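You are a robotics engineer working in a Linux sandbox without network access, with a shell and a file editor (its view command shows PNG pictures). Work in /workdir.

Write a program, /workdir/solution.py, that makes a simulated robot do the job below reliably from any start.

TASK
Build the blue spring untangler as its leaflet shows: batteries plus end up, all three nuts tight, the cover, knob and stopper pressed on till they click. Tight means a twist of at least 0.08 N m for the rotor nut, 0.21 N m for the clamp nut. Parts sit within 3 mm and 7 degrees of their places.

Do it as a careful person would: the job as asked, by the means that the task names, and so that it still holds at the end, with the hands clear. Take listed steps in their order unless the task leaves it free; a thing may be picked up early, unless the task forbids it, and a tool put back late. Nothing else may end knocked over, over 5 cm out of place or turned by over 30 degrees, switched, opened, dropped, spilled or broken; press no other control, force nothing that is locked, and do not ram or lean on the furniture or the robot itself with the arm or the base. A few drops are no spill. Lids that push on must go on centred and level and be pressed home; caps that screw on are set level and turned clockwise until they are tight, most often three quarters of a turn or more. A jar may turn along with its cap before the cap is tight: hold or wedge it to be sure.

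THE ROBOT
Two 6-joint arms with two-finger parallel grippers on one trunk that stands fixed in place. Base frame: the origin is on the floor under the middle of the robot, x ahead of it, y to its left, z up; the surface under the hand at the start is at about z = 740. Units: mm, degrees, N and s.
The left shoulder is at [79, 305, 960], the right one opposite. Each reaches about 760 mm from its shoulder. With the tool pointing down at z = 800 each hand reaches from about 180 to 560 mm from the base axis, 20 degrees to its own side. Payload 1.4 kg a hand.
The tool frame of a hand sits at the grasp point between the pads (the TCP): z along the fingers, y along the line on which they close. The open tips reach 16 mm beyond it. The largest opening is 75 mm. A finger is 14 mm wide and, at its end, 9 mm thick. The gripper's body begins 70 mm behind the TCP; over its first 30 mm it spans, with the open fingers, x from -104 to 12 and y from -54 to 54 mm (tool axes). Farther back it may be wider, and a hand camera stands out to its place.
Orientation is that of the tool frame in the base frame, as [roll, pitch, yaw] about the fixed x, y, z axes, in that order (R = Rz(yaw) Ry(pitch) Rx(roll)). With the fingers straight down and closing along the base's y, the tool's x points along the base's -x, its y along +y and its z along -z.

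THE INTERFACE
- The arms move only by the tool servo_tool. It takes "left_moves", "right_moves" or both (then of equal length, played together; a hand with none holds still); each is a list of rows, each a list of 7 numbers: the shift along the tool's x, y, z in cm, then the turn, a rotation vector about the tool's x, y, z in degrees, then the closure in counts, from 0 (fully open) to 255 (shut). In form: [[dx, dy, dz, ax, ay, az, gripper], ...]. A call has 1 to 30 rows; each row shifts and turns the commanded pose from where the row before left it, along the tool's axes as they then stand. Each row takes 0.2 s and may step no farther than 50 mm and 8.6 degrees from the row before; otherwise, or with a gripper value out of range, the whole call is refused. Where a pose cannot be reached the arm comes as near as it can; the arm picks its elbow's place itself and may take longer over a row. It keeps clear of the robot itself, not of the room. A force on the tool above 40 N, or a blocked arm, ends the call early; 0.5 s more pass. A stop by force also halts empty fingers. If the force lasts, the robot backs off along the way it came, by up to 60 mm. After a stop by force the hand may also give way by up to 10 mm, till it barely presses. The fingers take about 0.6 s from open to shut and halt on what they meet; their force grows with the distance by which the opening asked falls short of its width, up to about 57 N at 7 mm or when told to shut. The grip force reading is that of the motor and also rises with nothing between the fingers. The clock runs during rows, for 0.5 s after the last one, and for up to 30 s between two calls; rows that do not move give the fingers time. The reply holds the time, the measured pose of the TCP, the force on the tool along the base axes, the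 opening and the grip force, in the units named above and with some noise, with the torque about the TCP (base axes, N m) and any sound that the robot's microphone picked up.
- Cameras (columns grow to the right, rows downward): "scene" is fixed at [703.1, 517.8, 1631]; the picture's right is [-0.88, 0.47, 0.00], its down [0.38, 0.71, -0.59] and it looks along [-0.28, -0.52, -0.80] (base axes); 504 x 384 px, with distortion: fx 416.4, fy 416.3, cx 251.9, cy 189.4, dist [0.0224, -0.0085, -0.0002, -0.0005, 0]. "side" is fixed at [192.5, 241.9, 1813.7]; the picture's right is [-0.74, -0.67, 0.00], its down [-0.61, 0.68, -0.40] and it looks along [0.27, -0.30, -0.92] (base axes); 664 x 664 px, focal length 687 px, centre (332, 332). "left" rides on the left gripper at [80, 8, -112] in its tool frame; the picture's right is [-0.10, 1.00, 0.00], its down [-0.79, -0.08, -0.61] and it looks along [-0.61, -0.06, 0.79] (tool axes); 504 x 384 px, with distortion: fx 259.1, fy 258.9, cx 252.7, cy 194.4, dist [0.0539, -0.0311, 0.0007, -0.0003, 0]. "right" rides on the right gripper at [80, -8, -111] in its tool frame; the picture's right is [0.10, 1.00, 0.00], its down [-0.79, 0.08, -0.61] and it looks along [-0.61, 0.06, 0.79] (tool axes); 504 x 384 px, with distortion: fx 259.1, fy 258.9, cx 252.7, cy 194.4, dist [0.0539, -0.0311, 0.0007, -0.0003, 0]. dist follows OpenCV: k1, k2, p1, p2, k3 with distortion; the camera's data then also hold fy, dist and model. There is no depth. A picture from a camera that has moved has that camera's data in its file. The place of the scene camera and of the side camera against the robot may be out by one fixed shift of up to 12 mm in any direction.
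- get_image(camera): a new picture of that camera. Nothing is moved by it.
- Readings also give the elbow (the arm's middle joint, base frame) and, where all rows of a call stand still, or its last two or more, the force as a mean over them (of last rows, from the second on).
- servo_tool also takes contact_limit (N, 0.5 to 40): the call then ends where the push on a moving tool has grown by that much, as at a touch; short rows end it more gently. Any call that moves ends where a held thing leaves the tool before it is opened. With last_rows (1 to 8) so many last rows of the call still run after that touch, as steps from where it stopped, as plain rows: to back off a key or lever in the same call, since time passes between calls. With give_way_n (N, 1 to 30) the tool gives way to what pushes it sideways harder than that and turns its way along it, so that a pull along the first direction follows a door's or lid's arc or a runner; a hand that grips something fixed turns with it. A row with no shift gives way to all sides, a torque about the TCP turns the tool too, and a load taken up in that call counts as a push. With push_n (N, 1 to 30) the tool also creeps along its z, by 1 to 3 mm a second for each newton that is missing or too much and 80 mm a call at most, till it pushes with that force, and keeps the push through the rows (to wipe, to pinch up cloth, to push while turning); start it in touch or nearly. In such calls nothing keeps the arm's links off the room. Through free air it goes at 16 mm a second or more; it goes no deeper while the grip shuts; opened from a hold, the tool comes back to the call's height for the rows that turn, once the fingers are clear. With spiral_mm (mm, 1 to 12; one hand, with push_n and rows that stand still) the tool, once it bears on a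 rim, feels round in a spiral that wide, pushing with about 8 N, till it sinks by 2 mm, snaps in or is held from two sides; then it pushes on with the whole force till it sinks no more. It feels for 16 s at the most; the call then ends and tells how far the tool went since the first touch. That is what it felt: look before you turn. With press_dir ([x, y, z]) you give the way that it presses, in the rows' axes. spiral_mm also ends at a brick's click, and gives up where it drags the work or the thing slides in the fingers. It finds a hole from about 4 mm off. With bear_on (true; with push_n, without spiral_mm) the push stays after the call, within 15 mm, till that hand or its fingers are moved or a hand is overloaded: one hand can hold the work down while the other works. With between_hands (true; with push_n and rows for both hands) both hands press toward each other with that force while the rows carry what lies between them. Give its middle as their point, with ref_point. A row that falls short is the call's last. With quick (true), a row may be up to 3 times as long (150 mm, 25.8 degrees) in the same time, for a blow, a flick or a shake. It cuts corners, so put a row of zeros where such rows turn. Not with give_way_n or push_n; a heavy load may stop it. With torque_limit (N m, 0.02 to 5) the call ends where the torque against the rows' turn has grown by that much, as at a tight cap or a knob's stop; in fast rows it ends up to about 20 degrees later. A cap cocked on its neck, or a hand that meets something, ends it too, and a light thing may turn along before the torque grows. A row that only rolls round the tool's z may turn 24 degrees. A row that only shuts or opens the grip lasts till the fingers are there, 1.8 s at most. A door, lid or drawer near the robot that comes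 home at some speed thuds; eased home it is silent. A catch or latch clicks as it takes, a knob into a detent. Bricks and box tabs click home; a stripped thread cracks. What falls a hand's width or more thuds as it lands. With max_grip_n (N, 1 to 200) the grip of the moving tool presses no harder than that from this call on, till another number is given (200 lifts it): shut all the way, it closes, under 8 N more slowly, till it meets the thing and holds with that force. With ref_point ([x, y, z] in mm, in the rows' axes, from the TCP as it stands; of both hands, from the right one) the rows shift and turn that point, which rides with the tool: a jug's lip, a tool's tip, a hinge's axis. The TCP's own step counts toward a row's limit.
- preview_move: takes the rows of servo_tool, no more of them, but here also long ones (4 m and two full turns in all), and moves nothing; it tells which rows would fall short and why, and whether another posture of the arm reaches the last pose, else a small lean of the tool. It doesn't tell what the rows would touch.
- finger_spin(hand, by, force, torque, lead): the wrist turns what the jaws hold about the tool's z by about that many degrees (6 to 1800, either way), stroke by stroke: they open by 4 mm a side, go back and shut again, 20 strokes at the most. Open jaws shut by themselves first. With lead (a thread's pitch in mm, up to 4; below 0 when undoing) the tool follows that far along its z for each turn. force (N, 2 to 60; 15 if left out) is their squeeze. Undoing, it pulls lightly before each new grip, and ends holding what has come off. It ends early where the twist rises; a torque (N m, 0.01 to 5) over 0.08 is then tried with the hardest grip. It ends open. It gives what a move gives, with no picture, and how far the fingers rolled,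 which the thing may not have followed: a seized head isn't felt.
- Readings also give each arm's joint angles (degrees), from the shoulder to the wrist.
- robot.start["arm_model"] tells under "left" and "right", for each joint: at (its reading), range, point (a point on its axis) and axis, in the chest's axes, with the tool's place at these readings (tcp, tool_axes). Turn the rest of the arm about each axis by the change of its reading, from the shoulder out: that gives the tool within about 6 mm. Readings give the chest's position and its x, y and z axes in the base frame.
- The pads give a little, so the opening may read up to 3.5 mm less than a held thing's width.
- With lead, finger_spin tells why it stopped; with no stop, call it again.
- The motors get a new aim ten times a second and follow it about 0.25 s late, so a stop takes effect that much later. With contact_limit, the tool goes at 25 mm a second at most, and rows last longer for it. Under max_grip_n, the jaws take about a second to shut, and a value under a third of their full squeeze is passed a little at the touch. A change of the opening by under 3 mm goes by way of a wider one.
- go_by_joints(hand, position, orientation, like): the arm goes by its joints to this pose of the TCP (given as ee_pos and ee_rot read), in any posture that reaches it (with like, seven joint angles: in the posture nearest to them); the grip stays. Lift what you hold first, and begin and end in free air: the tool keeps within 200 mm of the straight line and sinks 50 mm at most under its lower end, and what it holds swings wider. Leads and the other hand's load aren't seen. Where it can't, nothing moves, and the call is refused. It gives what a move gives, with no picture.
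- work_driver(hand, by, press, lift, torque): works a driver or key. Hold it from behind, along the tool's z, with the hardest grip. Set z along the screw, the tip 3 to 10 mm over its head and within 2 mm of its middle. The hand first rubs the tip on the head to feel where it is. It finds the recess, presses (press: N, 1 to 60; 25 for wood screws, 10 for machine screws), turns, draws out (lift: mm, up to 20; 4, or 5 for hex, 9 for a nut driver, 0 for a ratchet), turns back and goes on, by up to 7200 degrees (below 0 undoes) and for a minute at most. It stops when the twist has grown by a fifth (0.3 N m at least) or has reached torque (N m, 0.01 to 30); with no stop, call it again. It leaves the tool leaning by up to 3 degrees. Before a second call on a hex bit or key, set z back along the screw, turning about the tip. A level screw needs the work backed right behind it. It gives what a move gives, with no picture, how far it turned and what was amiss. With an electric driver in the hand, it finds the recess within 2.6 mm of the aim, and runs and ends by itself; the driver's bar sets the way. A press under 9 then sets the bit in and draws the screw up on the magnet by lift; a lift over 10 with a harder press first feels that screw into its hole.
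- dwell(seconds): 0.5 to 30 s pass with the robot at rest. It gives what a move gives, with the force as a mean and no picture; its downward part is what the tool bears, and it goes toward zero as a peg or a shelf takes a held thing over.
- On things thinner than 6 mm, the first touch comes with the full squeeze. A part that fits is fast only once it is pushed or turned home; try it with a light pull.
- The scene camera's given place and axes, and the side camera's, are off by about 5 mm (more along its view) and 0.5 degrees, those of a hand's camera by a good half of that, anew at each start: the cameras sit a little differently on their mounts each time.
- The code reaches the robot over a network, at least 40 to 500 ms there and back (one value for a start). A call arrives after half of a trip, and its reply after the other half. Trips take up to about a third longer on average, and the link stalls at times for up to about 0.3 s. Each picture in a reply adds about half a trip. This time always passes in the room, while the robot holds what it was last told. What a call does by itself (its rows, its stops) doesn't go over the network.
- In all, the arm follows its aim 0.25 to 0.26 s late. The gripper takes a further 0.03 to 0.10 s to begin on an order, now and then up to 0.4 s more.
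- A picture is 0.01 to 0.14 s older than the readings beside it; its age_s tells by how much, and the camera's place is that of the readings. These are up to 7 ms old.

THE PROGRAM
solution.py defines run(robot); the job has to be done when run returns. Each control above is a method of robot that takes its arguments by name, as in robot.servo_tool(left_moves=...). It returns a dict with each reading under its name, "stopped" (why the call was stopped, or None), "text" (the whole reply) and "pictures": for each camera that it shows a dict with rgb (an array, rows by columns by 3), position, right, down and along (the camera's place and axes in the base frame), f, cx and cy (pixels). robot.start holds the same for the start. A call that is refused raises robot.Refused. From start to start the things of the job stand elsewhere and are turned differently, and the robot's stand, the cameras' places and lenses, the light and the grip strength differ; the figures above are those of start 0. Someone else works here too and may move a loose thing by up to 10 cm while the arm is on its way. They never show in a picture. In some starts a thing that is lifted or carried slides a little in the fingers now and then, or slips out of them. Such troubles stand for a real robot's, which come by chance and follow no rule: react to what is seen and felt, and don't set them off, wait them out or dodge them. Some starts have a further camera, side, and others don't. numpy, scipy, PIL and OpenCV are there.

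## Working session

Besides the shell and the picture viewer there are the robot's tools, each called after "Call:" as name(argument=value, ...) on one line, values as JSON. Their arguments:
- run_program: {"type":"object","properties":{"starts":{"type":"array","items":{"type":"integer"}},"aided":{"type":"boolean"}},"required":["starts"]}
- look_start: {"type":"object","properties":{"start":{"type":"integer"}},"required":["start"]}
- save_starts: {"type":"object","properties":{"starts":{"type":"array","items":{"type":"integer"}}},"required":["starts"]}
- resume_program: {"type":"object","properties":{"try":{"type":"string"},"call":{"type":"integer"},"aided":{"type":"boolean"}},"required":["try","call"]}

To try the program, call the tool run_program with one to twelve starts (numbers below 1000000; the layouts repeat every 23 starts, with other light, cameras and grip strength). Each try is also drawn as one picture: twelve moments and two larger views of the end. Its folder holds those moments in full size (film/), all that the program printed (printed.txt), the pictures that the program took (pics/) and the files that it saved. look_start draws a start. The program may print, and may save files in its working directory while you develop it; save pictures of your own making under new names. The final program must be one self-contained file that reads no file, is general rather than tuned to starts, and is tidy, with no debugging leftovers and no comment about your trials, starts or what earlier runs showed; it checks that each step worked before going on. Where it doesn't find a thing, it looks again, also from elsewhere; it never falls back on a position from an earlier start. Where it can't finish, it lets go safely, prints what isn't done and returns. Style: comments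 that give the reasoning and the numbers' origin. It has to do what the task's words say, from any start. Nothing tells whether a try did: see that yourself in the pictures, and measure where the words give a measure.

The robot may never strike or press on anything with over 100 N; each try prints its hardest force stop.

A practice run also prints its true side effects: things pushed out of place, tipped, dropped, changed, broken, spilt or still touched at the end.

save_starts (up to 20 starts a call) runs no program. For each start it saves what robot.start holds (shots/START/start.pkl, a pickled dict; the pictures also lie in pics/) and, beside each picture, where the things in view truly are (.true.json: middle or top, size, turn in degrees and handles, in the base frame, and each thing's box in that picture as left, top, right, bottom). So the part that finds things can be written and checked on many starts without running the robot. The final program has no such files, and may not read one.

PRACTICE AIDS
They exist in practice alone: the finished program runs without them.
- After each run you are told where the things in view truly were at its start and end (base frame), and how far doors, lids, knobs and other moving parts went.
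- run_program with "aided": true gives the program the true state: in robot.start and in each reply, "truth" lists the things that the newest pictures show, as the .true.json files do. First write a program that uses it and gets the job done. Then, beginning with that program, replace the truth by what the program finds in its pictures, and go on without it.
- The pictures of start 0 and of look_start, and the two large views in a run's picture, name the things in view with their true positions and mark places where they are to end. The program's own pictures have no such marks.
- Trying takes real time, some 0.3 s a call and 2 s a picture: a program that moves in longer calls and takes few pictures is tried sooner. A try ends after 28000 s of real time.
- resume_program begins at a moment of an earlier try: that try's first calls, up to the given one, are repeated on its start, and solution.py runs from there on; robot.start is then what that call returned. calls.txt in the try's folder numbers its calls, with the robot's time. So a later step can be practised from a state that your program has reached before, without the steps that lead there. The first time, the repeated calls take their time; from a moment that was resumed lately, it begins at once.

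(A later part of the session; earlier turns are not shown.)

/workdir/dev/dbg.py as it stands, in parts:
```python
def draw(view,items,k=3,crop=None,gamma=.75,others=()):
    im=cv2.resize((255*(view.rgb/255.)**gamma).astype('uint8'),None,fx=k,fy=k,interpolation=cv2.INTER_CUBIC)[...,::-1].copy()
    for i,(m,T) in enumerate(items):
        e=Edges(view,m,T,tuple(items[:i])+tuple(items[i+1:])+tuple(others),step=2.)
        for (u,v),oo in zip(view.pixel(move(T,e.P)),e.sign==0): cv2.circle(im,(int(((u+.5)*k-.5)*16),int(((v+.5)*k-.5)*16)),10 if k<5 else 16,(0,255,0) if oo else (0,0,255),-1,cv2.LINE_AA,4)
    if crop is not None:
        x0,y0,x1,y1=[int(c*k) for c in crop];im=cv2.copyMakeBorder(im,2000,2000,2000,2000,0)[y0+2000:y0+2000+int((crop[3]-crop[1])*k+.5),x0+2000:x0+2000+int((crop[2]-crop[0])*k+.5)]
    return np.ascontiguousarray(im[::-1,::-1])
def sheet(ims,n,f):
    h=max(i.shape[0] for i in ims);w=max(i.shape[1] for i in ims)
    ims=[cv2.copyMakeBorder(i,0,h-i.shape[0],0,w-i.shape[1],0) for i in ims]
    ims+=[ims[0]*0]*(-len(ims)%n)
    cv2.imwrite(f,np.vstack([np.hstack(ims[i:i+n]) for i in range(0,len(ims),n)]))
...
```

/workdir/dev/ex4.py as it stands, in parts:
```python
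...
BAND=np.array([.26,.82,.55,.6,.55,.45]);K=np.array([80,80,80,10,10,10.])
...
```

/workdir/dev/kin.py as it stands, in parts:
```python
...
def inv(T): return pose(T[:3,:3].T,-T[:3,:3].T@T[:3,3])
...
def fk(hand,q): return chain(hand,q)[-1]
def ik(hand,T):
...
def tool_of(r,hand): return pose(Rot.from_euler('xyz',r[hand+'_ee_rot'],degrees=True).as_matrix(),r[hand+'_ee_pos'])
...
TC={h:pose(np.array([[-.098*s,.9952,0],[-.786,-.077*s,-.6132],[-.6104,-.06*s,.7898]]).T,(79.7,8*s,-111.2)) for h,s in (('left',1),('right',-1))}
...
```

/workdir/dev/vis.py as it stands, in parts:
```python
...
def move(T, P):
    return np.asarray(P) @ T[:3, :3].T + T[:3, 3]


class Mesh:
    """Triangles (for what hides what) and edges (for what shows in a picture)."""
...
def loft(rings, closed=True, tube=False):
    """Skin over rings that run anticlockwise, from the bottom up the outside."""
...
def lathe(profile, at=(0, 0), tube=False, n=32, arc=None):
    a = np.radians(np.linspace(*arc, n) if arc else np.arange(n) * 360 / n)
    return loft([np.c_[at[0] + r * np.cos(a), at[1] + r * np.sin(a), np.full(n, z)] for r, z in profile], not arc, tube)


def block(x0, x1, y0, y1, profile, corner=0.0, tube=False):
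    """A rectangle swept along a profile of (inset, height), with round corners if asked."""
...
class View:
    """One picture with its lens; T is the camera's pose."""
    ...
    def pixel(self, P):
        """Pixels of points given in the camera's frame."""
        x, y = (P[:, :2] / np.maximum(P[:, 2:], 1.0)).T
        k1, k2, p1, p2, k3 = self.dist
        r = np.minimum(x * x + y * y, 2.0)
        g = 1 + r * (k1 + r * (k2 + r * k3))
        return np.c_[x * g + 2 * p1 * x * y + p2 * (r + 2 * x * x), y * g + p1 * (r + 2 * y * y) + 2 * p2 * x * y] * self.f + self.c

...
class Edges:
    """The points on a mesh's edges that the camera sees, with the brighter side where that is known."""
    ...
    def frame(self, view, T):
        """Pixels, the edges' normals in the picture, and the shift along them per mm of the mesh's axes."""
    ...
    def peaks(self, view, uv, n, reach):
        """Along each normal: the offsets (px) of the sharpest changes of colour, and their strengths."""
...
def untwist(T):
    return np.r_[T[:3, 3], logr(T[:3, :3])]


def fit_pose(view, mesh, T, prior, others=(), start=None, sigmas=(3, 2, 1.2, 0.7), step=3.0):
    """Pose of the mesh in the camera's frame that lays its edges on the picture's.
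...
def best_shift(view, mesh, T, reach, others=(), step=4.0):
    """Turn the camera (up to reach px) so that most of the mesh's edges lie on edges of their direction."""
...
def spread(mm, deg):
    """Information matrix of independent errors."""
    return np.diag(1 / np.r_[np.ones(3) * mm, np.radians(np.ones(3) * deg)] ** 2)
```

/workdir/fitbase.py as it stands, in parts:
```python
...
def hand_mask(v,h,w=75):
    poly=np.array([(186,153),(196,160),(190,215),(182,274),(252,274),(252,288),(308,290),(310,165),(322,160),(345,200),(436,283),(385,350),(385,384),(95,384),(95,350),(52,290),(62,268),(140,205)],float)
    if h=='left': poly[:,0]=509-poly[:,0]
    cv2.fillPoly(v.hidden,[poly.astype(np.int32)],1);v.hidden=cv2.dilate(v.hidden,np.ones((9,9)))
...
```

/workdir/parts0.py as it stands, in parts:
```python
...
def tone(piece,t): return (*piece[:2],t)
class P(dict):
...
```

```bash
cd /workdir; cat > t17.py <<'E'
exec(open('dev/kin.py').read());exec(open('dev/ex4.py').read());np.set_printoptions(precision=2,suppress=True,linewidth=190)
S={}
for s in (2,6,8,20):
    st,LOG,FR=pickle.load(open(f'runs/008_start{s}/log.pkl','rb'))
    for h,tag,q,r,w in FR:
        if tag in('ff','dither','dither2','ffshake'):
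            T=tool_of(r,h);S.setdefault(tag,[]).append(np.r_[(T-fk(h,w))[:3,3],ik(h,T)-w])
for k,v in S.items(): v=np.array(v);print(k,'mean',v.mean(0),'rms',np.sqrt((v**2).mean(0)),'within',v.reshape(-1,7,9).std(1).mean(0)[:3])
for s in (2,6):
    st,LOG,FR=pickle.load(open(f'runs/008_start{s}/log.pkl','rb'))
    for h,tag,q,r,w in FR:
        if tag=='push':
            T=tool_of(r,h);qi=ik(h,T);print(s,w[1],'asked',(q[-1]-w[0]).round(1),'moved',(qi-w[0]).round(1),(T-fk(h,w[0]))[:3,3].round(1),'off',(fk(h,q[-1])-T)[:3,3].round(),r.get(h+'_mean force'),r[h+'_ft_torque'],bool(r['stopped']))
E
python t17.py
```

```text
ff mean [-1.26 -0.04 -1.45  0.03  0.17  0.02  0.17 -0.18 -0.04] rms [1.47 0.91 1.57 0.14 0.2  0.18 0.28 0.31 0.18] within [0.5  0.58 0.54]
dither mean [-0.09  0.18 -0.07  0.04 -0.08  0.14 -0.14 -0.07 -0.09] rms [0.66 0.7  0.62 0.1  0.13 0.21 0.24 0.14 0.16] within [0.61 0.62 0.55]
dither2 mean [-0.8   0.18 -0.89 -0.03  0.12  0.01  0.14  0.07  0.07] rms [1.01 0.73 1.13 0.11 0.18 0.16 0.27 0.14 0.16] within [0.52 0.57 0.61]
ffshake mean [-0.74  0.11 -1.33  0.03  0.11  0.15 -0.09 -0.1  -0.08] rms [1.07 0.7  1.48 0.1  0.16 0.22 0.21 0.16 0.14] within [0.7  0.59 0.61]
2 (0, 0, -5) asked [ 0.   1.2  0.6 -0.6  0.   0. ] moved [-0.1 -0.   0.  -0.   0.1  0.1] [-0.1 -0.4  0. ] off [-6.  1. -9.] [0.97, 0.3, 4.9] [-0.02, 0.08, 0.01] False
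2 (0, 0, -10) asked [ 0.   2.5  1.3 -1.1  0.   0. ] moved [-0.1  0.2 -0.  -0.   0.1  0. ] [-0.3 -0.5 -0.9] off [-13.   1. -18.] [0.71, 0.19, 8.36] [-0.05, 0.05, 0.03] False
2 (0, 0, -20) asked [ 0.   4.9  2.6 -2.2  0.   0. ] moved [ 0.   0.4  0.1 -0.2  0.1  0. ] [-0.7  0.3 -2.5] off [-27.   1. -34.] [1.3, -0.81, 17.49] [-0.03, 0.16, 0.01] False
2 (5, 0, -20) asked [ 0.1  4.2  1.1 -9.6  0.3  0. ] moved [ 0.   0.3  0.  -0.5  0.1 -0. ] [ 1.   0.4 -2.2] off [ 17.  -0. -29.] [-5.14, -0.19, 17.29] [-0.08, 0.17, 0.02] False
2 (-5, 0, -20) asked [-0.1  5.7  4.   5.2 -0.3  0. ] moved [ 0.   0.5  0.4  0.3  0.  -0. ] [-5.8  0.5 -4.1] off [-66.   2. -31.] [5.7, -0.21, 16.09] [-0.05, 0.06, 0.05] False
2 (0, 4, -20) asked [ 1.   5.   2.6 -1.9  4.2 -1. ] moved [ 0.2  0.4  0.  -0.2  0.4 -0.1] [-0.5  2.6 -2.6] off [-28.  18. -34.] [0.07, -4.15, 17.39] [-0.11, 0.1, -0.02] False
2 (0, -4, -20) asked [-1.   4.9  2.5 -2.5 -4.1  1. ] moved [-0.2  0.5 -0.  -0.2 -0.6 -0. ] [-0.8 -2.9 -2.8] off [-26. -15. -33.] [0.33, 3.4, 18.1] [0.05, 0.15, 0.0] False
2 (0, 0, -28) asked [ 0.   6.9  3.6 -3.1  0.   0. ] moved [ 0.1  0.7  0.2 -0.3 -0.2 -0.1] [-2.6  0.  -5. ] off [-37.   2. -45.] [1.6, -0.38, 24.08] [-0.08, 0.27, 0.01] False
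2 (0, 0, -10) asked [ 0.   2.5  1.3 -1.1  0.   0. ] moved [-0.   0.3 -0.3  0.3 -0.2 -0.1] [-0.3 -0.8 -0.9] off [-13.   2. -18.] [-0.25, -0.17, 9.39] [-0.05, 0.0, -0.03] False
2 (0, 0, -3) asked [ 0.   0.7  0.4 -0.3  0.   0. ] moved [ 0.1  0.1 -0.2  0.3 -0.2 -0.1] [-0.1 -0.1  0.3] off [-4.  0. -6.] [-0.99, 0.17, 4.06] [-0.07, -0.03, 0.04] False
2 (0, 0, -5) asked [ 0.   1.3  0.9  3.2 -0.1 -0. ] moved [ 0.2 -0.2 -0.1  0.3 -0.  -0.1] [-0.2  1.   0.7] off [-24.   0. -17.] [-0.23, 0.02, 7.16] [0.01, 0.06, 0.0] False
2 (0, 0, -10) asked [ 0.   2.5  1.8  6.5 -0.1 -0. ] moved [-0.   0.  -0.1  0.6  0.1 -0.1] [-1.5  0.2 -0.8] off [-47.   2. -29.] [-0.26, 0.54, 9.22] [0.03, 0.03, -0.05] False
2 (0, 0, -20) asked [ 0.   5.   3.6 12.9 -0.3 -0. ] moved [-0.1  0.4  0.3  0.9  0.1 -0. ] [-6.7  0.4 -4.8] off [-94.   5. -46.] [2.39, 0.67, 16.71] [-0.02, -0.05, -0.02] False
2 (5, 0, -20) asked [ 0.1  4.3  2.   6.2 -0.  -0. ] moved [ 0.2  0.3 -0.1  0.4  0.1 -0.1] [-1.8  1.9 -2. ] off [-55.   2. -37.] [-3.1, -0.26, 18.02] [0.03, 0.11, 0.0] False
2 (-5, 0, -20) asked [-0.1  5.8  5.2 19.6 -0.6 -0. ] moved [ 0.   0.3  0.  -1.9  0.2 -0.1] [6.2 0.4 1.8] off [-152.    7.  -58.] [6.26, -0.17, 17.14] [0.05, -0.02, 0.04] True
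2 (0, 4, -20) asked [ 1.1  5.1  3.7 13.3  3.9 -1. ] moved [ 0.2  0.3 -0.2 -2.9  0.  -0. ] [11.8  0.4  4.5] off [-114.   23.  -55.] [6.73, -3.84, 11.01] [-0.02, -0.08, -0.01] True
2 (0, -4, -20) asked [-1.1  5.   3.5 12.6 -4.5  1. ] moved [ 0.   0.4 -0.2 -3.5  0.1 -0. ] [13.6 -0.4  5.3] off [-113.  -12.  -55.] [5.35, 2.47, 11.75] [0.04, -0.08, 0.03] True
2 (0, 0, -28) asked [ 0.   7.1  5.  18.1 -0.4 -0.1] moved [ 0.1  1.1  0.1 -4.6 -0.  -0.1] [13.7 -0.1  2.2] off [-157.    8.  -63.] None [-0.04, -0.05, 0.01] True
2 (0, 0, -10) asked [ 0.   2.5  1.8  6.5 -0.1 -0. ] moved [-0.   0.7 -0.6 -0.8  0.1 -0.1] [ 4.8 -0.2 -0.6] off [-54.   3. -29.] [4.65, 0.04, 5.18] [-0.02, -0.17, -0.02] False
2 (0, 0, -3) asked [ 0.   0.8  0.5  1.9 -0.  -0. ] moved [ 0.1  0.5 -0.6 -0.9  0.  -0.1] [6.2 0.1 1.3] off [-20.   1. -11.] [3.4, -0.13, 1.04] [0.0, -0.08, -0.03] False
2 (0, 0, -5) asked [ 0.   1.2  0.8  1.4 -1.3 -0. ] moved [ 0.1 -0.2 -0.   0.3 -0.1 -0. ] [-0.6  0.6  1.1] off [-16.  -2. -13.] [-0.39, 0.04, 6.83] [0.0, -0.03, 0.0] False
2 (0, 0, -10) asked [ 0.   2.5  1.6  2.9 -2.5 -0. ] moved [ 0.1 -0.1  0.1  0.1 -0.2 -0.1] [-1.3  0.2 -0.3] off [-32.  -2. -22.] [0.43, 0.33, 9.85] [0.02, 0.03, 0.04] False
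2 (0, 0, -20) asked [ 0.   4.9  3.1  5.8 -5.  -0. ] moved [ 0.   0.3  0.1  0.5 -0.5 -0.1] [-3.7 -0.7 -2.6] off [-64.  -3. -38.] [1.12, 0.04, 17.87] [0.07, 0.01, -0.04] False
2 (5, 0, -20) asked [ 0.   4.2  1.6 -1.3 -4.6  0.9] moved [ 0.1  0.1  0.1 -0.1 -0.4  0. ] [-0.9 -0.2 -1.3] off [-22. -10. -30.] [-5.07, 0.77, 17.96] [0.06, 0.02, 0.0] False
2 (-5, 0, -20) asked [-0.   5.7  4.7 12.8 -5.5 -1. ] moved [-0.1  0.5  0.1  1.1 -0.5 -0.1] [-7.3 -0.5 -4.7] off [-106.    3.  -38.] [4.82, 0.8, 17.51] [0.03, -0.15, -0.05] False
2 (0, 4, -20) asked [ 1.1  5.   3.3  6.7 -0.9 -0.7] moved [ 0.3  0.4 -0.1  1.  -0.  -0.1] [-5.   2.8 -3. ] off [-67.  12. -36.] [1.04, -4.08, 18.39] [0.0, -0.08, 0.05] False
2 (0, -4, -20) asked [-1.1  4.8  2.9  4.8 -9.1  0.6] moved [-0.3  0.4 -0.1  0.8 -0.7  0.2] [-4.  -3.  -2.9] off [-60. -20. -38.] [2.11, 3.47, 19.34] [0.07, 0.03, -0.02] False
2 (0, 0, -28) asked [ 0.   6.9  4.4  8.1 -7.  -0. ] moved [ 0.1  0.6  0.2  0.7 -0.6 -0.1] [-6.6  0.1 -5.2] off [-90.  -5. -46.] [1.59, -0.28, 24.0] [0.08, -0.06, -0.02] False
2 (0, 0, -10) asked [ 0.   2.5  1.6  2.9 -2.5 -0. ] moved [ 0.1  0.1 -0.2  0.6 -0.3  0. ] [-1.2  0.1 -0.3] off [-32.  -2. -22.] [-0.41, -0.66, 12.5] [0.03, -0.08, 0.04] False
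2 (0, 0, -3) asked [ 0.   0.7  0.5  0.9 -0.8 -0. ] moved [ 0.1 -0.1 -0.3  0.7  0.  -0.1] [-0.1  0.8  1.4] off [-10.  -1.  -9.] [-0.55, -0.59, 6.08] [-0.04, 0.01, 0.03] False
6 (0, 0, -5) asked [ 0.   1.3  0.6 -0.5 -0.5  0. ] moved [ 0.   0.5  0.4 -0.5  0.1  0.1] [-2.3 -0.9 -4.2] off [-4. -4. -6.] [-0.32, 0.6, 1.3] [-0.05, 0.01, 0.03] False
6 (0, 0, -10) asked [ 0.   2.6  1.2 -1.  -0.9  0. ] moved [ 0.1  1.3  0.8 -1.5  0.1 -0. ] [ -4.9  -1.5 -10.9] off [-7. -9. -9.] [-0.39, 0.88, 2.8] [-0.1, 0.06, -0.01] False
6 (0, 0, -20) asked [ 0.   5.2  2.4 -2.  -1.8  0.1] moved [ 0.2  2.6  0.7 -2.2  0.1 -0.1] [ -6.9  -1.6 -18.7] off [-19. -19. -20.] [0.21, 2.56, 9.16] [-0.23, 0.15, 0.02] False
6 (5, 0, -20) asked [-0.7  4.4  1.1 -8.4 -4.5  0.1] moved [ 0.1  2.5  0.7 -2.4 -0.2 -0.1] [ -4.9  -2.3 -18.3] off [ 21.  -9. -15.] [-5.34, 2.17, 9.44] [-0.14, -0.07, -0.01] False
6 (-5, 0, -20) asked [0.7 6.  3.7 4.4 0.8 0. ] moved [ 0.6  2.7  0.6 -1.6  0.6 -0.1] [-10.9   0.1 -18.9] off [-56. -31. -19.] [5.72, 2.61, 10.04] [-0.29, 0.2, 0.11] False
6 (0, 4, -20) asked [ 0.9  4.8  1.8 -5.   1.8 -0.9] moved [ 0.6  2.5  0.7 -2.3  0.5 -0.4] [ -8.2   2.  -18.3] off [-10.   1. -18.] [-0.53, -2.41, 8.9] [-0.09, 0.04, 0.02] False
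6 (0, -4, -20) asked [-0.9  5.5  3.   0.9 -5.4  1.1] moved [ 0.2  2.7  0.6 -1.6 -0.  -0.1] [ -8.3  -3.3 -18.8] off [-26. -41. -21.] [1.56, 6.95, 8.44] [-0.32, 0.2, 0.08] False
6 (0, 0, -28) asked [ 0.   7.3  3.4 -2.8 -2.5  0.1] moved [ 0.3  2.8  0.7 -2.2  0.1 -0.1] [ -7.6  -1.7 -19.9] off [-29. -28. -33.] [2.09, 3.04, 16.05] [-0.37, 0.24, 0.02] False
6 (0, 0, -10) asked [ 0.   2.6  1.2 -1.  -0.9  0. ] moved [ 0.2  2.4  0.5 -1.6  0.1 -0.2] [ -7.2  -1.8 -17. ] off [-5. -8. -3.] [-2.7, -0.14, 0.06] [0.02, -0.05, 0.01] False
6 (0, 0, -3) asked [ 0.   0.8  0.4 -0.3 -0.3  0. ] moved [ 0.2  2.2  0.3 -1.1  0.2 -0.1] [ -6.8  -1.8 -14.7] off [ 3. -1.  9.] [-0.94, 0.47, -1.77] [0.03, -0.08, -0.03] False
6 (0, 0, -5) asked [ 0.   1.3  0.8  2.6  1.1 -0. ] moved [ 0.2 -0.2 -0.1  0.5  0.   0.2] [-1.   0.4  0.8] off [-18. -11. -15.] [-0.61, 0.46, 7.0] [-0.13, 0.06, -0.02] False
6 (0, 0, -10) asked [ 0.   2.6  1.6  5.2  2.2 -0. ] moved [ 0.3 -0.1 -0.1  0.7  0.1 -0. ] [-2.5  0.8 -0.3] off [-36. -23. -27.] [0.06, -0.43, 10.29] [-0.09, 0.14, 0.03] False
6 (0, 0, -20) asked [ 0.   5.2  3.1 10.4  4.4 -0. ] moved [0.3 0.2 0.3 0.9 0.8 0.2] [-7.2 -0.7 -3.9] off [-72. -44. -44.] [1.93, 3.02, 17.85] [-0.35, 0.28, -0.05] False
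6 (5, 0, -20) asked [-0.7  4.6  1.9  5.   1.8 -0. ] moved [ 0.1  0.2 -0.   0.4  0.4  0.2] [-2.3 -0.  -1.6] off [-41. -33. -37.] [-3.66, 1.93, 18.71] [-0.31, 0.21, -0.09] False
6 (-5, 0, -20) asked [ 0.7  5.9  4.4 15.8  7.1 -0. ] moved [ 0.4 -0.3 -0.2 -0.8 -0.5  0.2] [3.9 4.5 4. ] off [-118.  -63.  -57.] [6.65, 2.41, 17.24] [0.01, -0.05, -0.01] True
6 (0, 4, -20) asked [ 0.9  4.8  2.3  7.1  8.  -1.1] moved [0.6 0.4 0.2 1.2 2.6 0.2] [-12.2   4.6  -6.2] off [-58. -23. -38.] [3.74, -2.07, 17.93] [-0.3, 0.31, 0.06] False
6 (0, -4, -20) asked [-0.9  5.6  3.9 13.8  0.9  1. ] moved [0.2 0.6 0.2 1.7 2.2 0.4] [-12.3  -0.1  -7.6] off [-76. -72. -41.] [4.18, 7.31, 16.87] [-0.4, 0.31, -0.03] False
6 (0, 0, -28) asked [ 0.   7.3  4.4 14.6  6.2 -0.1] moved [0.4 0.9 0.1 1.7 2.8 0.5] [-14.9   1.7 -10. ] off [-97. -66. -49.] [6.42, 4.42, 22.07] [-0.42, 0.36, -0.03] False
6 (0, 0, -10) asked [ 0.   2.6  1.6  5.2  2.2 -0. ] moved [ 0.3  0.3 -0.2  1.4  2.   0.6] [-7.7  2.8 -3.9] off [-31. -25. -24.] [1.87, 1.83, 10.58] [-0.24, 0.18, 0.03] False
6 (0, 0, -3) asked [ 0.   0.8  0.5  1.6  0.7 -0. ] moved [ 0.4 -0.  -0.   0.8  1.5  0.4] [-5.9  3.4 -1.8] off [ -5. -10.  -7.] [1.06, 0.94, 4.88] [-0.13, 0.08, 0.06] False
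6 (0, 0, -5) asked [ 0.   1.3  0.8  2.5 -0.4 -0. ] moved [ 0.1 -0.2 -0.1  0.4 -0.2 -0.1] [-0.5 -0.   0.9] off [-18. -12. -15.] [-0.54, 0.01, 8.95] [-0.12, 0.04, -0.04] False
6 (0, 0, -10) asked [ 0.   2.6  1.6  5.  -0.9 -0. ] moved [ 0.2 -0.1 -0.   0.5 -0.2 -0.2] [-1.8  0.1  0.2] off [-35. -24. -27.] [0.95, 1.17, 10.35] [-0.15, 0.11, -0.02] False
6 (0, 0, -20) asked [ 0.   5.3  3.2  9.9 -1.8 -0. ] moved [ 0.3  0.1  0.1  1.3 -0.2 -0.2] [-6.6 -2.  -3.1] off [-69. -47. -43.] [1.08, 1.85, 17.88] [-0.22, 0.09, 0.0] False
6 (5, 0, -20) asked [-0.7  4.5  1.8  3.9 -4.6  0.9] moved [ 0.2  0.1 -0.2  0.6 -0.8 -0.1] [-1.  -1.8 -1.2] off [-32. -38. -36.] [-4.51, 2.27, 19.11] [-0.37, 0.09, -0.1] False
6 (-5, 0, -20) asked [ 0.7  6.   4.6 16.   1.  -1. ] moved [ 0.8  0.3 -0.3  2.1  0.1 -0.3] [-9.9  1.  -3.9] off [-108.  -60.  -45.] [6.12, 2.42, 18.03] [-0.29, 0.14, 0.08] False
6 (0, 4, -20) asked [ 0.9  4.9  2.5  7.2  1.7 -0.7] moved [ 0.6  0.2 -0.4  1.3  0.1 -0.2] [-4.9  2.4 -1.4] off [-63. -29. -40.] [0.02, -1.39, 20.12] [-0.38, 0.02, -0.06] False
6 (0, -4, -20) asked [-0.9  5.6  3.8 12.7 -5.3  0.6] moved [ 0.2  0.3 -0.   1.7 -0.5  0.1] [-6.8 -3.9 -4.3] off [-77. -68. -44.] [0.08, 5.96, 20.5] [-0.38, 0.07, -0.04] False
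6 (0, 0, -28) asked [ 0.   7.4  4.5 13.9 -2.5 -0. ] moved [ 0.4  0.7 -0.   1.7 -0.3 -0.1] [-9.2 -3.  -6.7] off [-98. -67. -49.] [2.34, 3.59, 23.79] [-0.39, 0.09, 0.01] False
6 (0, 0, -10) asked [ 0.   2.6  1.6  5.  -0.9 -0. ] moved [ 0.3 -0.  -0.4  1.2 -0.4 -0.1] [-1.6  0.1  0.1] off [-35. -24. -26.] [1.11, 1.02, 11.43] [-0.25, 0.08, -0.02] False
6 (0, 0, -3) asked [ 0.   0.8  0.5  1.5 -0.3 -0. ] moved [ 0.3 -0.3 -0.4  1.  -0.5 -0.1] [-0.3  0.1  1.5] off [-11.  -7. -10.] [-1.28, -0.21, 7.7] [-0.15, 0.01, -0.04] False
```

```bash
cd /workdir
cat > hand0.py <<'E'
exec(open('parts0.py').read())
ZS=(16,8,-8,-25,-42,-55)
H0=dict(tz=16,a0=4.5,a1=6,a2=7.5,a3=9,a4=10.5,a5=12,b0=4.5,b1=11,b2=24,b3=42,b4=80,b5=88,t0=2,t1=3.5,t2=7,t3=12,t4=19,t5=19,o0=3.5,o1=4.5,o2=6,o3=8,o4=10,o5=12,g=0,rz=-55)
def finger(p,s,w):
    rings=[]
    for k,z in reversed(list(enumerate((p.tz,)+ZS[1:-1]+(p.rz,)))):
        a,b,t,o=(p[c+str(k)] for c in 'abto');y=w/2+p.g
        ring=[(a,y,z),(o,y+t,z),(-b,y+t,z),(-b,y,z)];ring=np.array(ring)*[1,s,1];rings.append(ring[::s])
    return loft(rings)
def hand_mesh(p,w):
    p=P(p);return Mesh(finger(p,1,w),finger(p,-1,w))
E
cat > t18.py <<'E'
exec(open('hand0.py').read())
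ims=[]
st,LOG,FR=pickle.load(open(f'runs/008_start8/log.pkl','rb'))
L=[x for x in LOG if x[1]=='finger']
for k in (0,4,6,8):
    h,tag,r,pic,n=L[k];v=View(pic);T=inv(v.T)@tool_of(r,h);print(r[h+'_width'],untwist(T@TC[h]))
    ims.append(draw(v,[(hand_mesh(H0,r[h+'_width']),T)],2.3,(40,130,460,384),gamma=.5))
sheet(ims,2,'v/a.png')
E
OMP_NUM_THREADS=1 python t18.py
```

```text
75.1 [-0.24  0.81  1.51 -0.   -0.    0.  ]
15.9 [-0.08  0.7   1.43 -0.   -0.    0.  ]
75.1 [ 0.02  0.39  0.35 -0.   -0.    0.  ]
46.4 [ 0.22  0.41  0.35 -0.   -0.   -0.  ]
```

View /workdir/v/a.png

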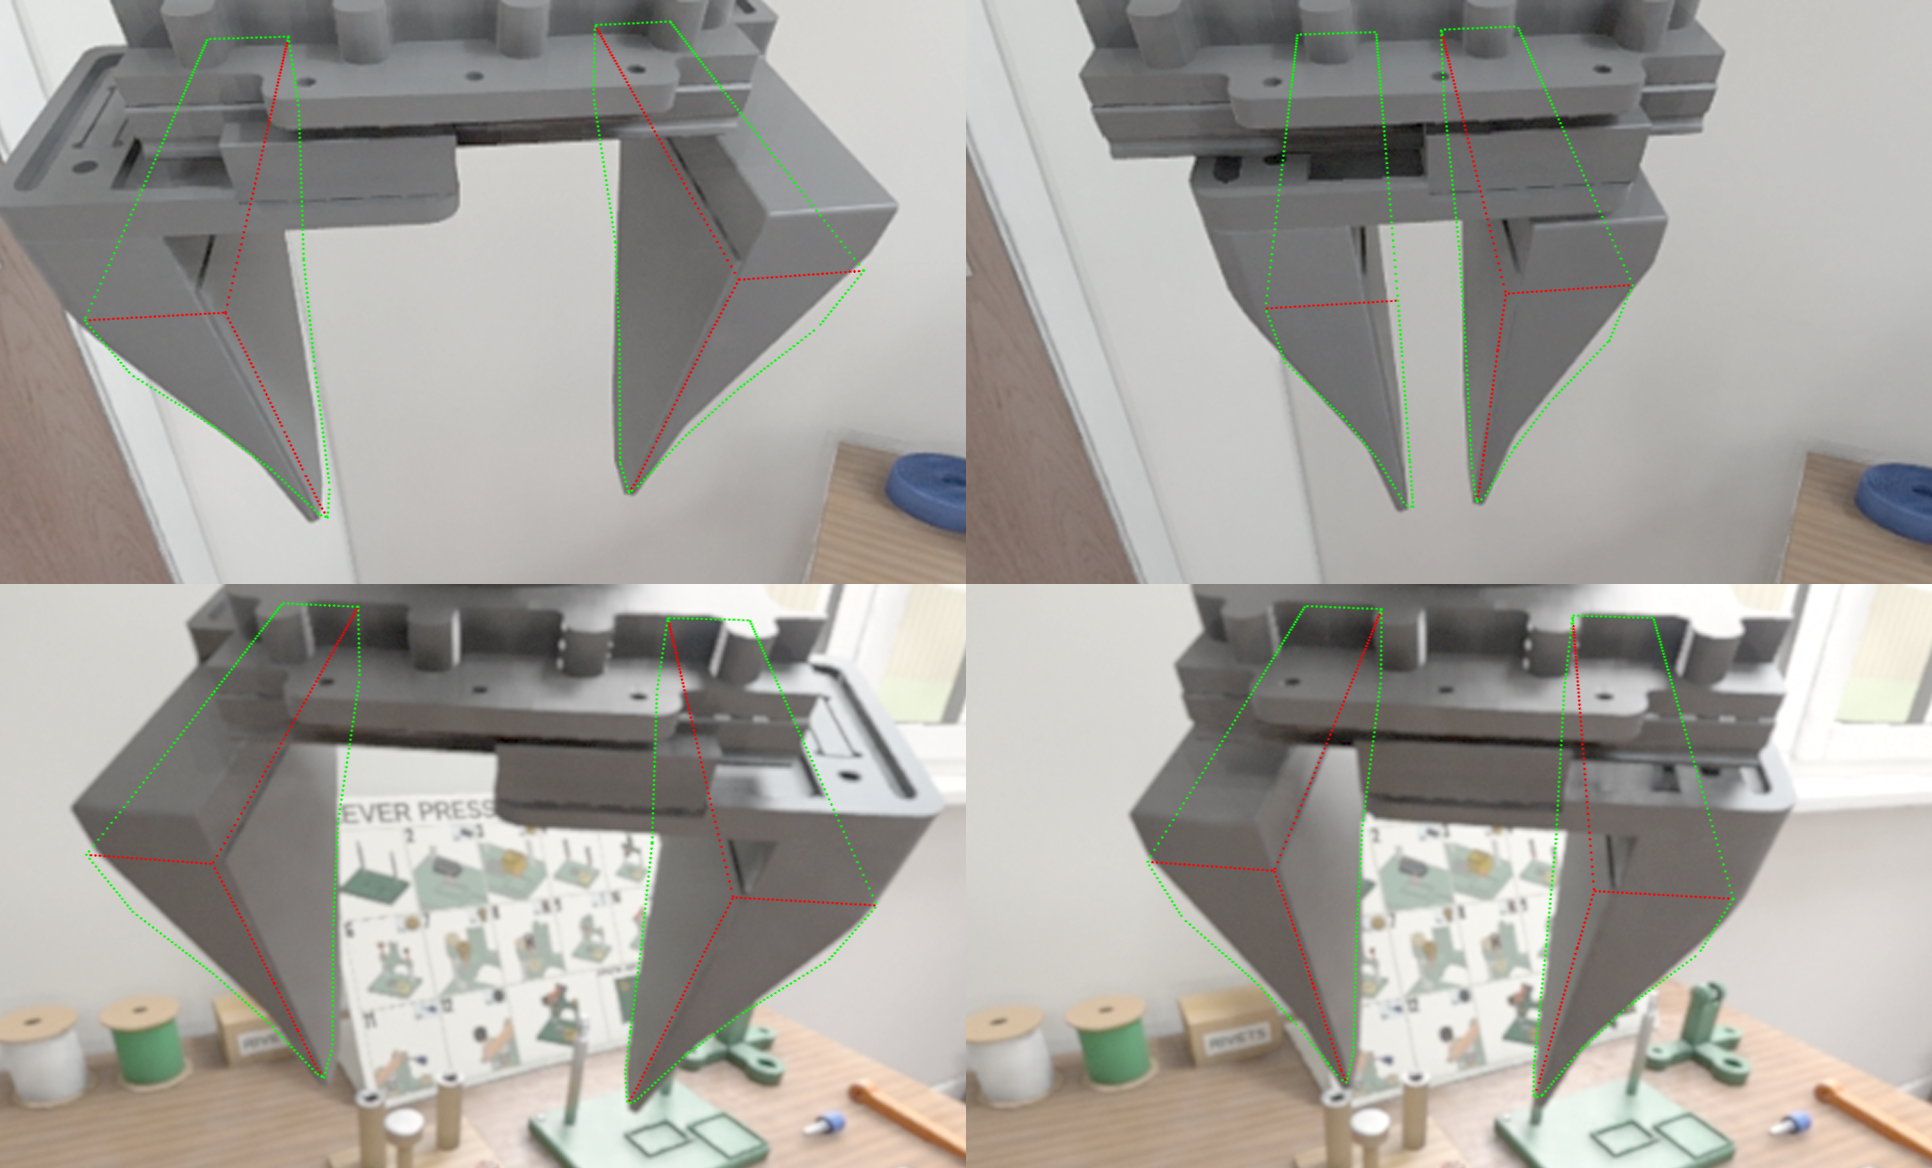

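```bash
cd /workdir; cat > hand0.py <<'E'
exec(open('parts0.py').read())
ZS=(16,8,-8,-25,-42,-50,-62)
H0=dict(tz=16,a0=4.5,a1=6,a2=7.5,a3=9,a4=10.5,a5=11,a6=12,b0=4.5,b1=11,b2=24,b3=42,b4=68,b5=88,b6=88,t0=2,t1=3.5,t2=7,t3=11,t4=15.5,t5=18,t6=19,g=0,rz=-60,cz=-66,cx=-22,cy=35,px=-1,py=47,pz=-69,pt=-84,pb=-88)
def finger(p,s,w):
    rings=[]
    for k,z in reversed(list(enumerate((p.tz,)+ZS[1:-1]+(p.rz,)))):
        a,b,t=(p[c+str(k)] for c in 'abt');y=w/2+p.g
        ring=[(a,y,z),(a,y+t,z),(-b,y+t,z),(-b,y,z)];ring=np.array(ring)*[1,s,1];rings.append(ring[::s])
    return tone(loft(rings),0)
def hand_mesh(p,w):
    p=P(p);return Mesh(finger(p,1,w),finger(p,-1,w),tone(block(p.cx,p.a6,w/2-p.cy,w/2+p.t6,[(0,p.cz),(0,p.rz)]),0),tone(block(-p.b6,-54,-w/2-p.t6,p.cy-w/2,[(0,p.cz),(0,p.rz)]),0),tone(block(p.pb,p.px,-p.py,p.py,[(0,p.pt),(0,p.pz)]),0),tone(lathe([(29,-200),(29,p.pt)],(-44,0),n=16),0))
E
cat > t19.py <<'E'
exec(open('hand0.py').read())
import dev.shape if False else None
E
cat > t19.py <<'E'
exec(open('hand0.py').read())
items=[];p=dict(H0)
for s in (2,6,8,20):
    st,LOG,FR=pickle.load(open(f'runs/008_start{s}/log.pkl','rb'))
    for h,tag,r,pic,n in LOG:
        if tag!='finger' or r[h+'_width']<10: continue
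        v=View(pic);v.hidden[315:]=1;T=inv(TC[h]);items.append(dict(view=v,T=T,T0=T,prior=spread(.5,.1),w=r[h+'_width']+0,own=1))
for s in (0,3,13):
    st,LOG,FR=pickle.load(open(f'runs/007_start{s}/log.pkl','rb'))
    for h,tag,r,pic,n in LOG:
        if tag!='hand': continue
        o='left' if h=='right' else 'right';v=View(pic);hand_mask(v,h);T0=inv(v.T)@tool_of(r,o);M=hand_mesh(p,75)
        T,sc=best_shift(v,M,T0,50,step=3.);T,H,sh=fit_pose(v,M,T,spread(20,5),sigmas=(4,3,2,2,1.5,1))
        if sh>.6: items.append(dict(view=v,T=T,T0=T,prior=spread(20,5),w=75,own=0))
print(len(items),sum(i['own'] for i in items))
free=[k for k in p if k not in('tz','g')];p0=dict(p)
for s in (3,3,2.5,2,2,1.5,1.5,1.2,1,1,.8):
    A=np.eye(len(free))/4**2;b=-np.array([p[k]-p0[k] for k in free])/4**2;shs=[]
    M=hand_mesh(p,50);dV=np.stack([(hand_mesh({**p,k:p[k]+.02},50).V-M.V)/.02 for k in free],2)
    for it in items:
        M=hand_mesh(p,it['w']);v=it['view'];X,_,sh=fit_pose(v,M,it['T0'],it['prior'],start=it['T'],sigmas=(s,),step=4);it['T']=X;shs.append(sh)
        E=Edges(v,M,X,(),4);e,t,Pp=E.ends,E.t,E.P;dP=dV[e[:,0]]*(1-t[:,:,None])+dV[e[:,1]]*t[:,:,None]
        uv,n,G=E.frame(v,X);where,power=E.peaks(v,uv,n,math.ceil(2.5*s))
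        w=power**2/(power**2+25)*np.sqrt(power/10)*np.exp(-.5*(where/s)**2);m=w.sum(1);r=(w*where).sum(1)/(m+1e-9);W=m/(m+.3)*E.weight
        J=np.c_[G,np.cross(Pp,G)];Js=np.einsum('ni,nik->nk',G,dP)
        Hp=np.linalg.inv(J.T@(J*W[:,None])+it['prior']);C=Js.T@(J*W[:,None])
        A+=Js.T@(Js*W[:,None])-C@Hp@C.T;b+=Js.T@(W*r)-C@Hp@(J.T@(W*r)-it['prior']@untwist(inv(it['T0'])@X))
    d=np.linalg.solve(A+np.eye(len(A))*2,b);d=np.clip(d,-2,2)
    for k,x in zip(free,d): p[k]+=float(x)
print({k:round(x,1) for k,x in p.items()},np.mean(shs));pickle.dump(p,open('handfit.pkl','wb'))
for it in items[:40:5]+items[3:40:5]: print(it['w'],untwist(inv(it['T0'])@it['T'])*[1,1,1,57,57,57])
ims=[draw(it['view'],[(hand_mesh(p,it['w']),it['T'])],2.3,(40,130,460,384),gamma=.5) for it in (items[20],items[27])]
for it in items[41:45]:
    uv=it['view'].pixel(move(it['T'],[[-30,0,-45]]))[0];ims.append(draw(it['view'],[(hand_mesh(p,75),it['T'])],4,(uv[0]-120,uv[1]-73,uv[0]+120,uv[1]+73),gamma=.5))
sheet(ims,2,'v/a.png')
E
time OMP_NUM_THREADS=1 python t19.py
```

```text
48 40
{'tz': 16, 'a0': 5.5, 'a1': 8.1, 'a2': 7.9, 'a3': 10.6, 'a4': 10.5, 'a5': 9.9, 'a6': 12.0, 'b0': -0.3, 'b1': 9.7, 'b2': 22.3, 'b3': 30.1, 'b4': 59.9, 'b5': 85.7, 'b6': 92.3, 't0': 2.6, 't1': 2.8, 't2': 5.3, 't3': 8.5, 't4': 15.8, 't5': 19.8, 't6': 20.9, 'g': 0, 'rz': -59.7, 'cz': -66.9, 'cx': -19.9, 'cy': 35.3, 'px': -2.0, 'py': 47.1, 'pz': -69.8, 'pt': -84.7, 'pb': -92.5} 0.5304592923239975
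75.0 [ 1.07 -0.36  2.77  0.03  0.06  0.03]
74.8 [-1.96  2.44 -0.31 -0.01  0.12 -0.03]
74.9 [ 1.87 -0.58  1.18  0.    0.01 -0.01]
74.6 [-2.93  1.54 -1.3  -0.04  0.16 -0.02]
75.1 [-2.17  0.82  0.47 -0.04  0.03 -0.03]
75.1 [-2.62 -0.84  2.64 -0.11  0.04  0.09]
74.9 [-3.64 -1.48  1.34  0.21  0.08 -0.07]
74.9 [ 0.72  0.61  0.31 -0.15  0.08  0.  ]
31.1 [ 2.66 -0.22  1.14  0.14 -0.11 -0.04]
30.7 [ 0.35  2.27 -3.23 -0.06 -0.   -0.04]
31.1 [ 6.3  -1.69 -4.93  0.04  0.02  0.08]
30.9 [-1.87  1.43 -1.44 -0.04 -0.02  0.01]
30.7 [-0.26  1.   -0.76  0.   -0.03 -0.  ]
31.0 [-0.9  -1.07  1.92 -0.08 -0.11  0.04]
30.9 [-1.91 -1.2   0.17  0.24 -0.04 -0.02]
30.7 [ 2.64  0.44 -1.47 -0.15 -0.06 -0.02]
real	0m21.089s
user	0m20.254s
sys	0m0.668s
```

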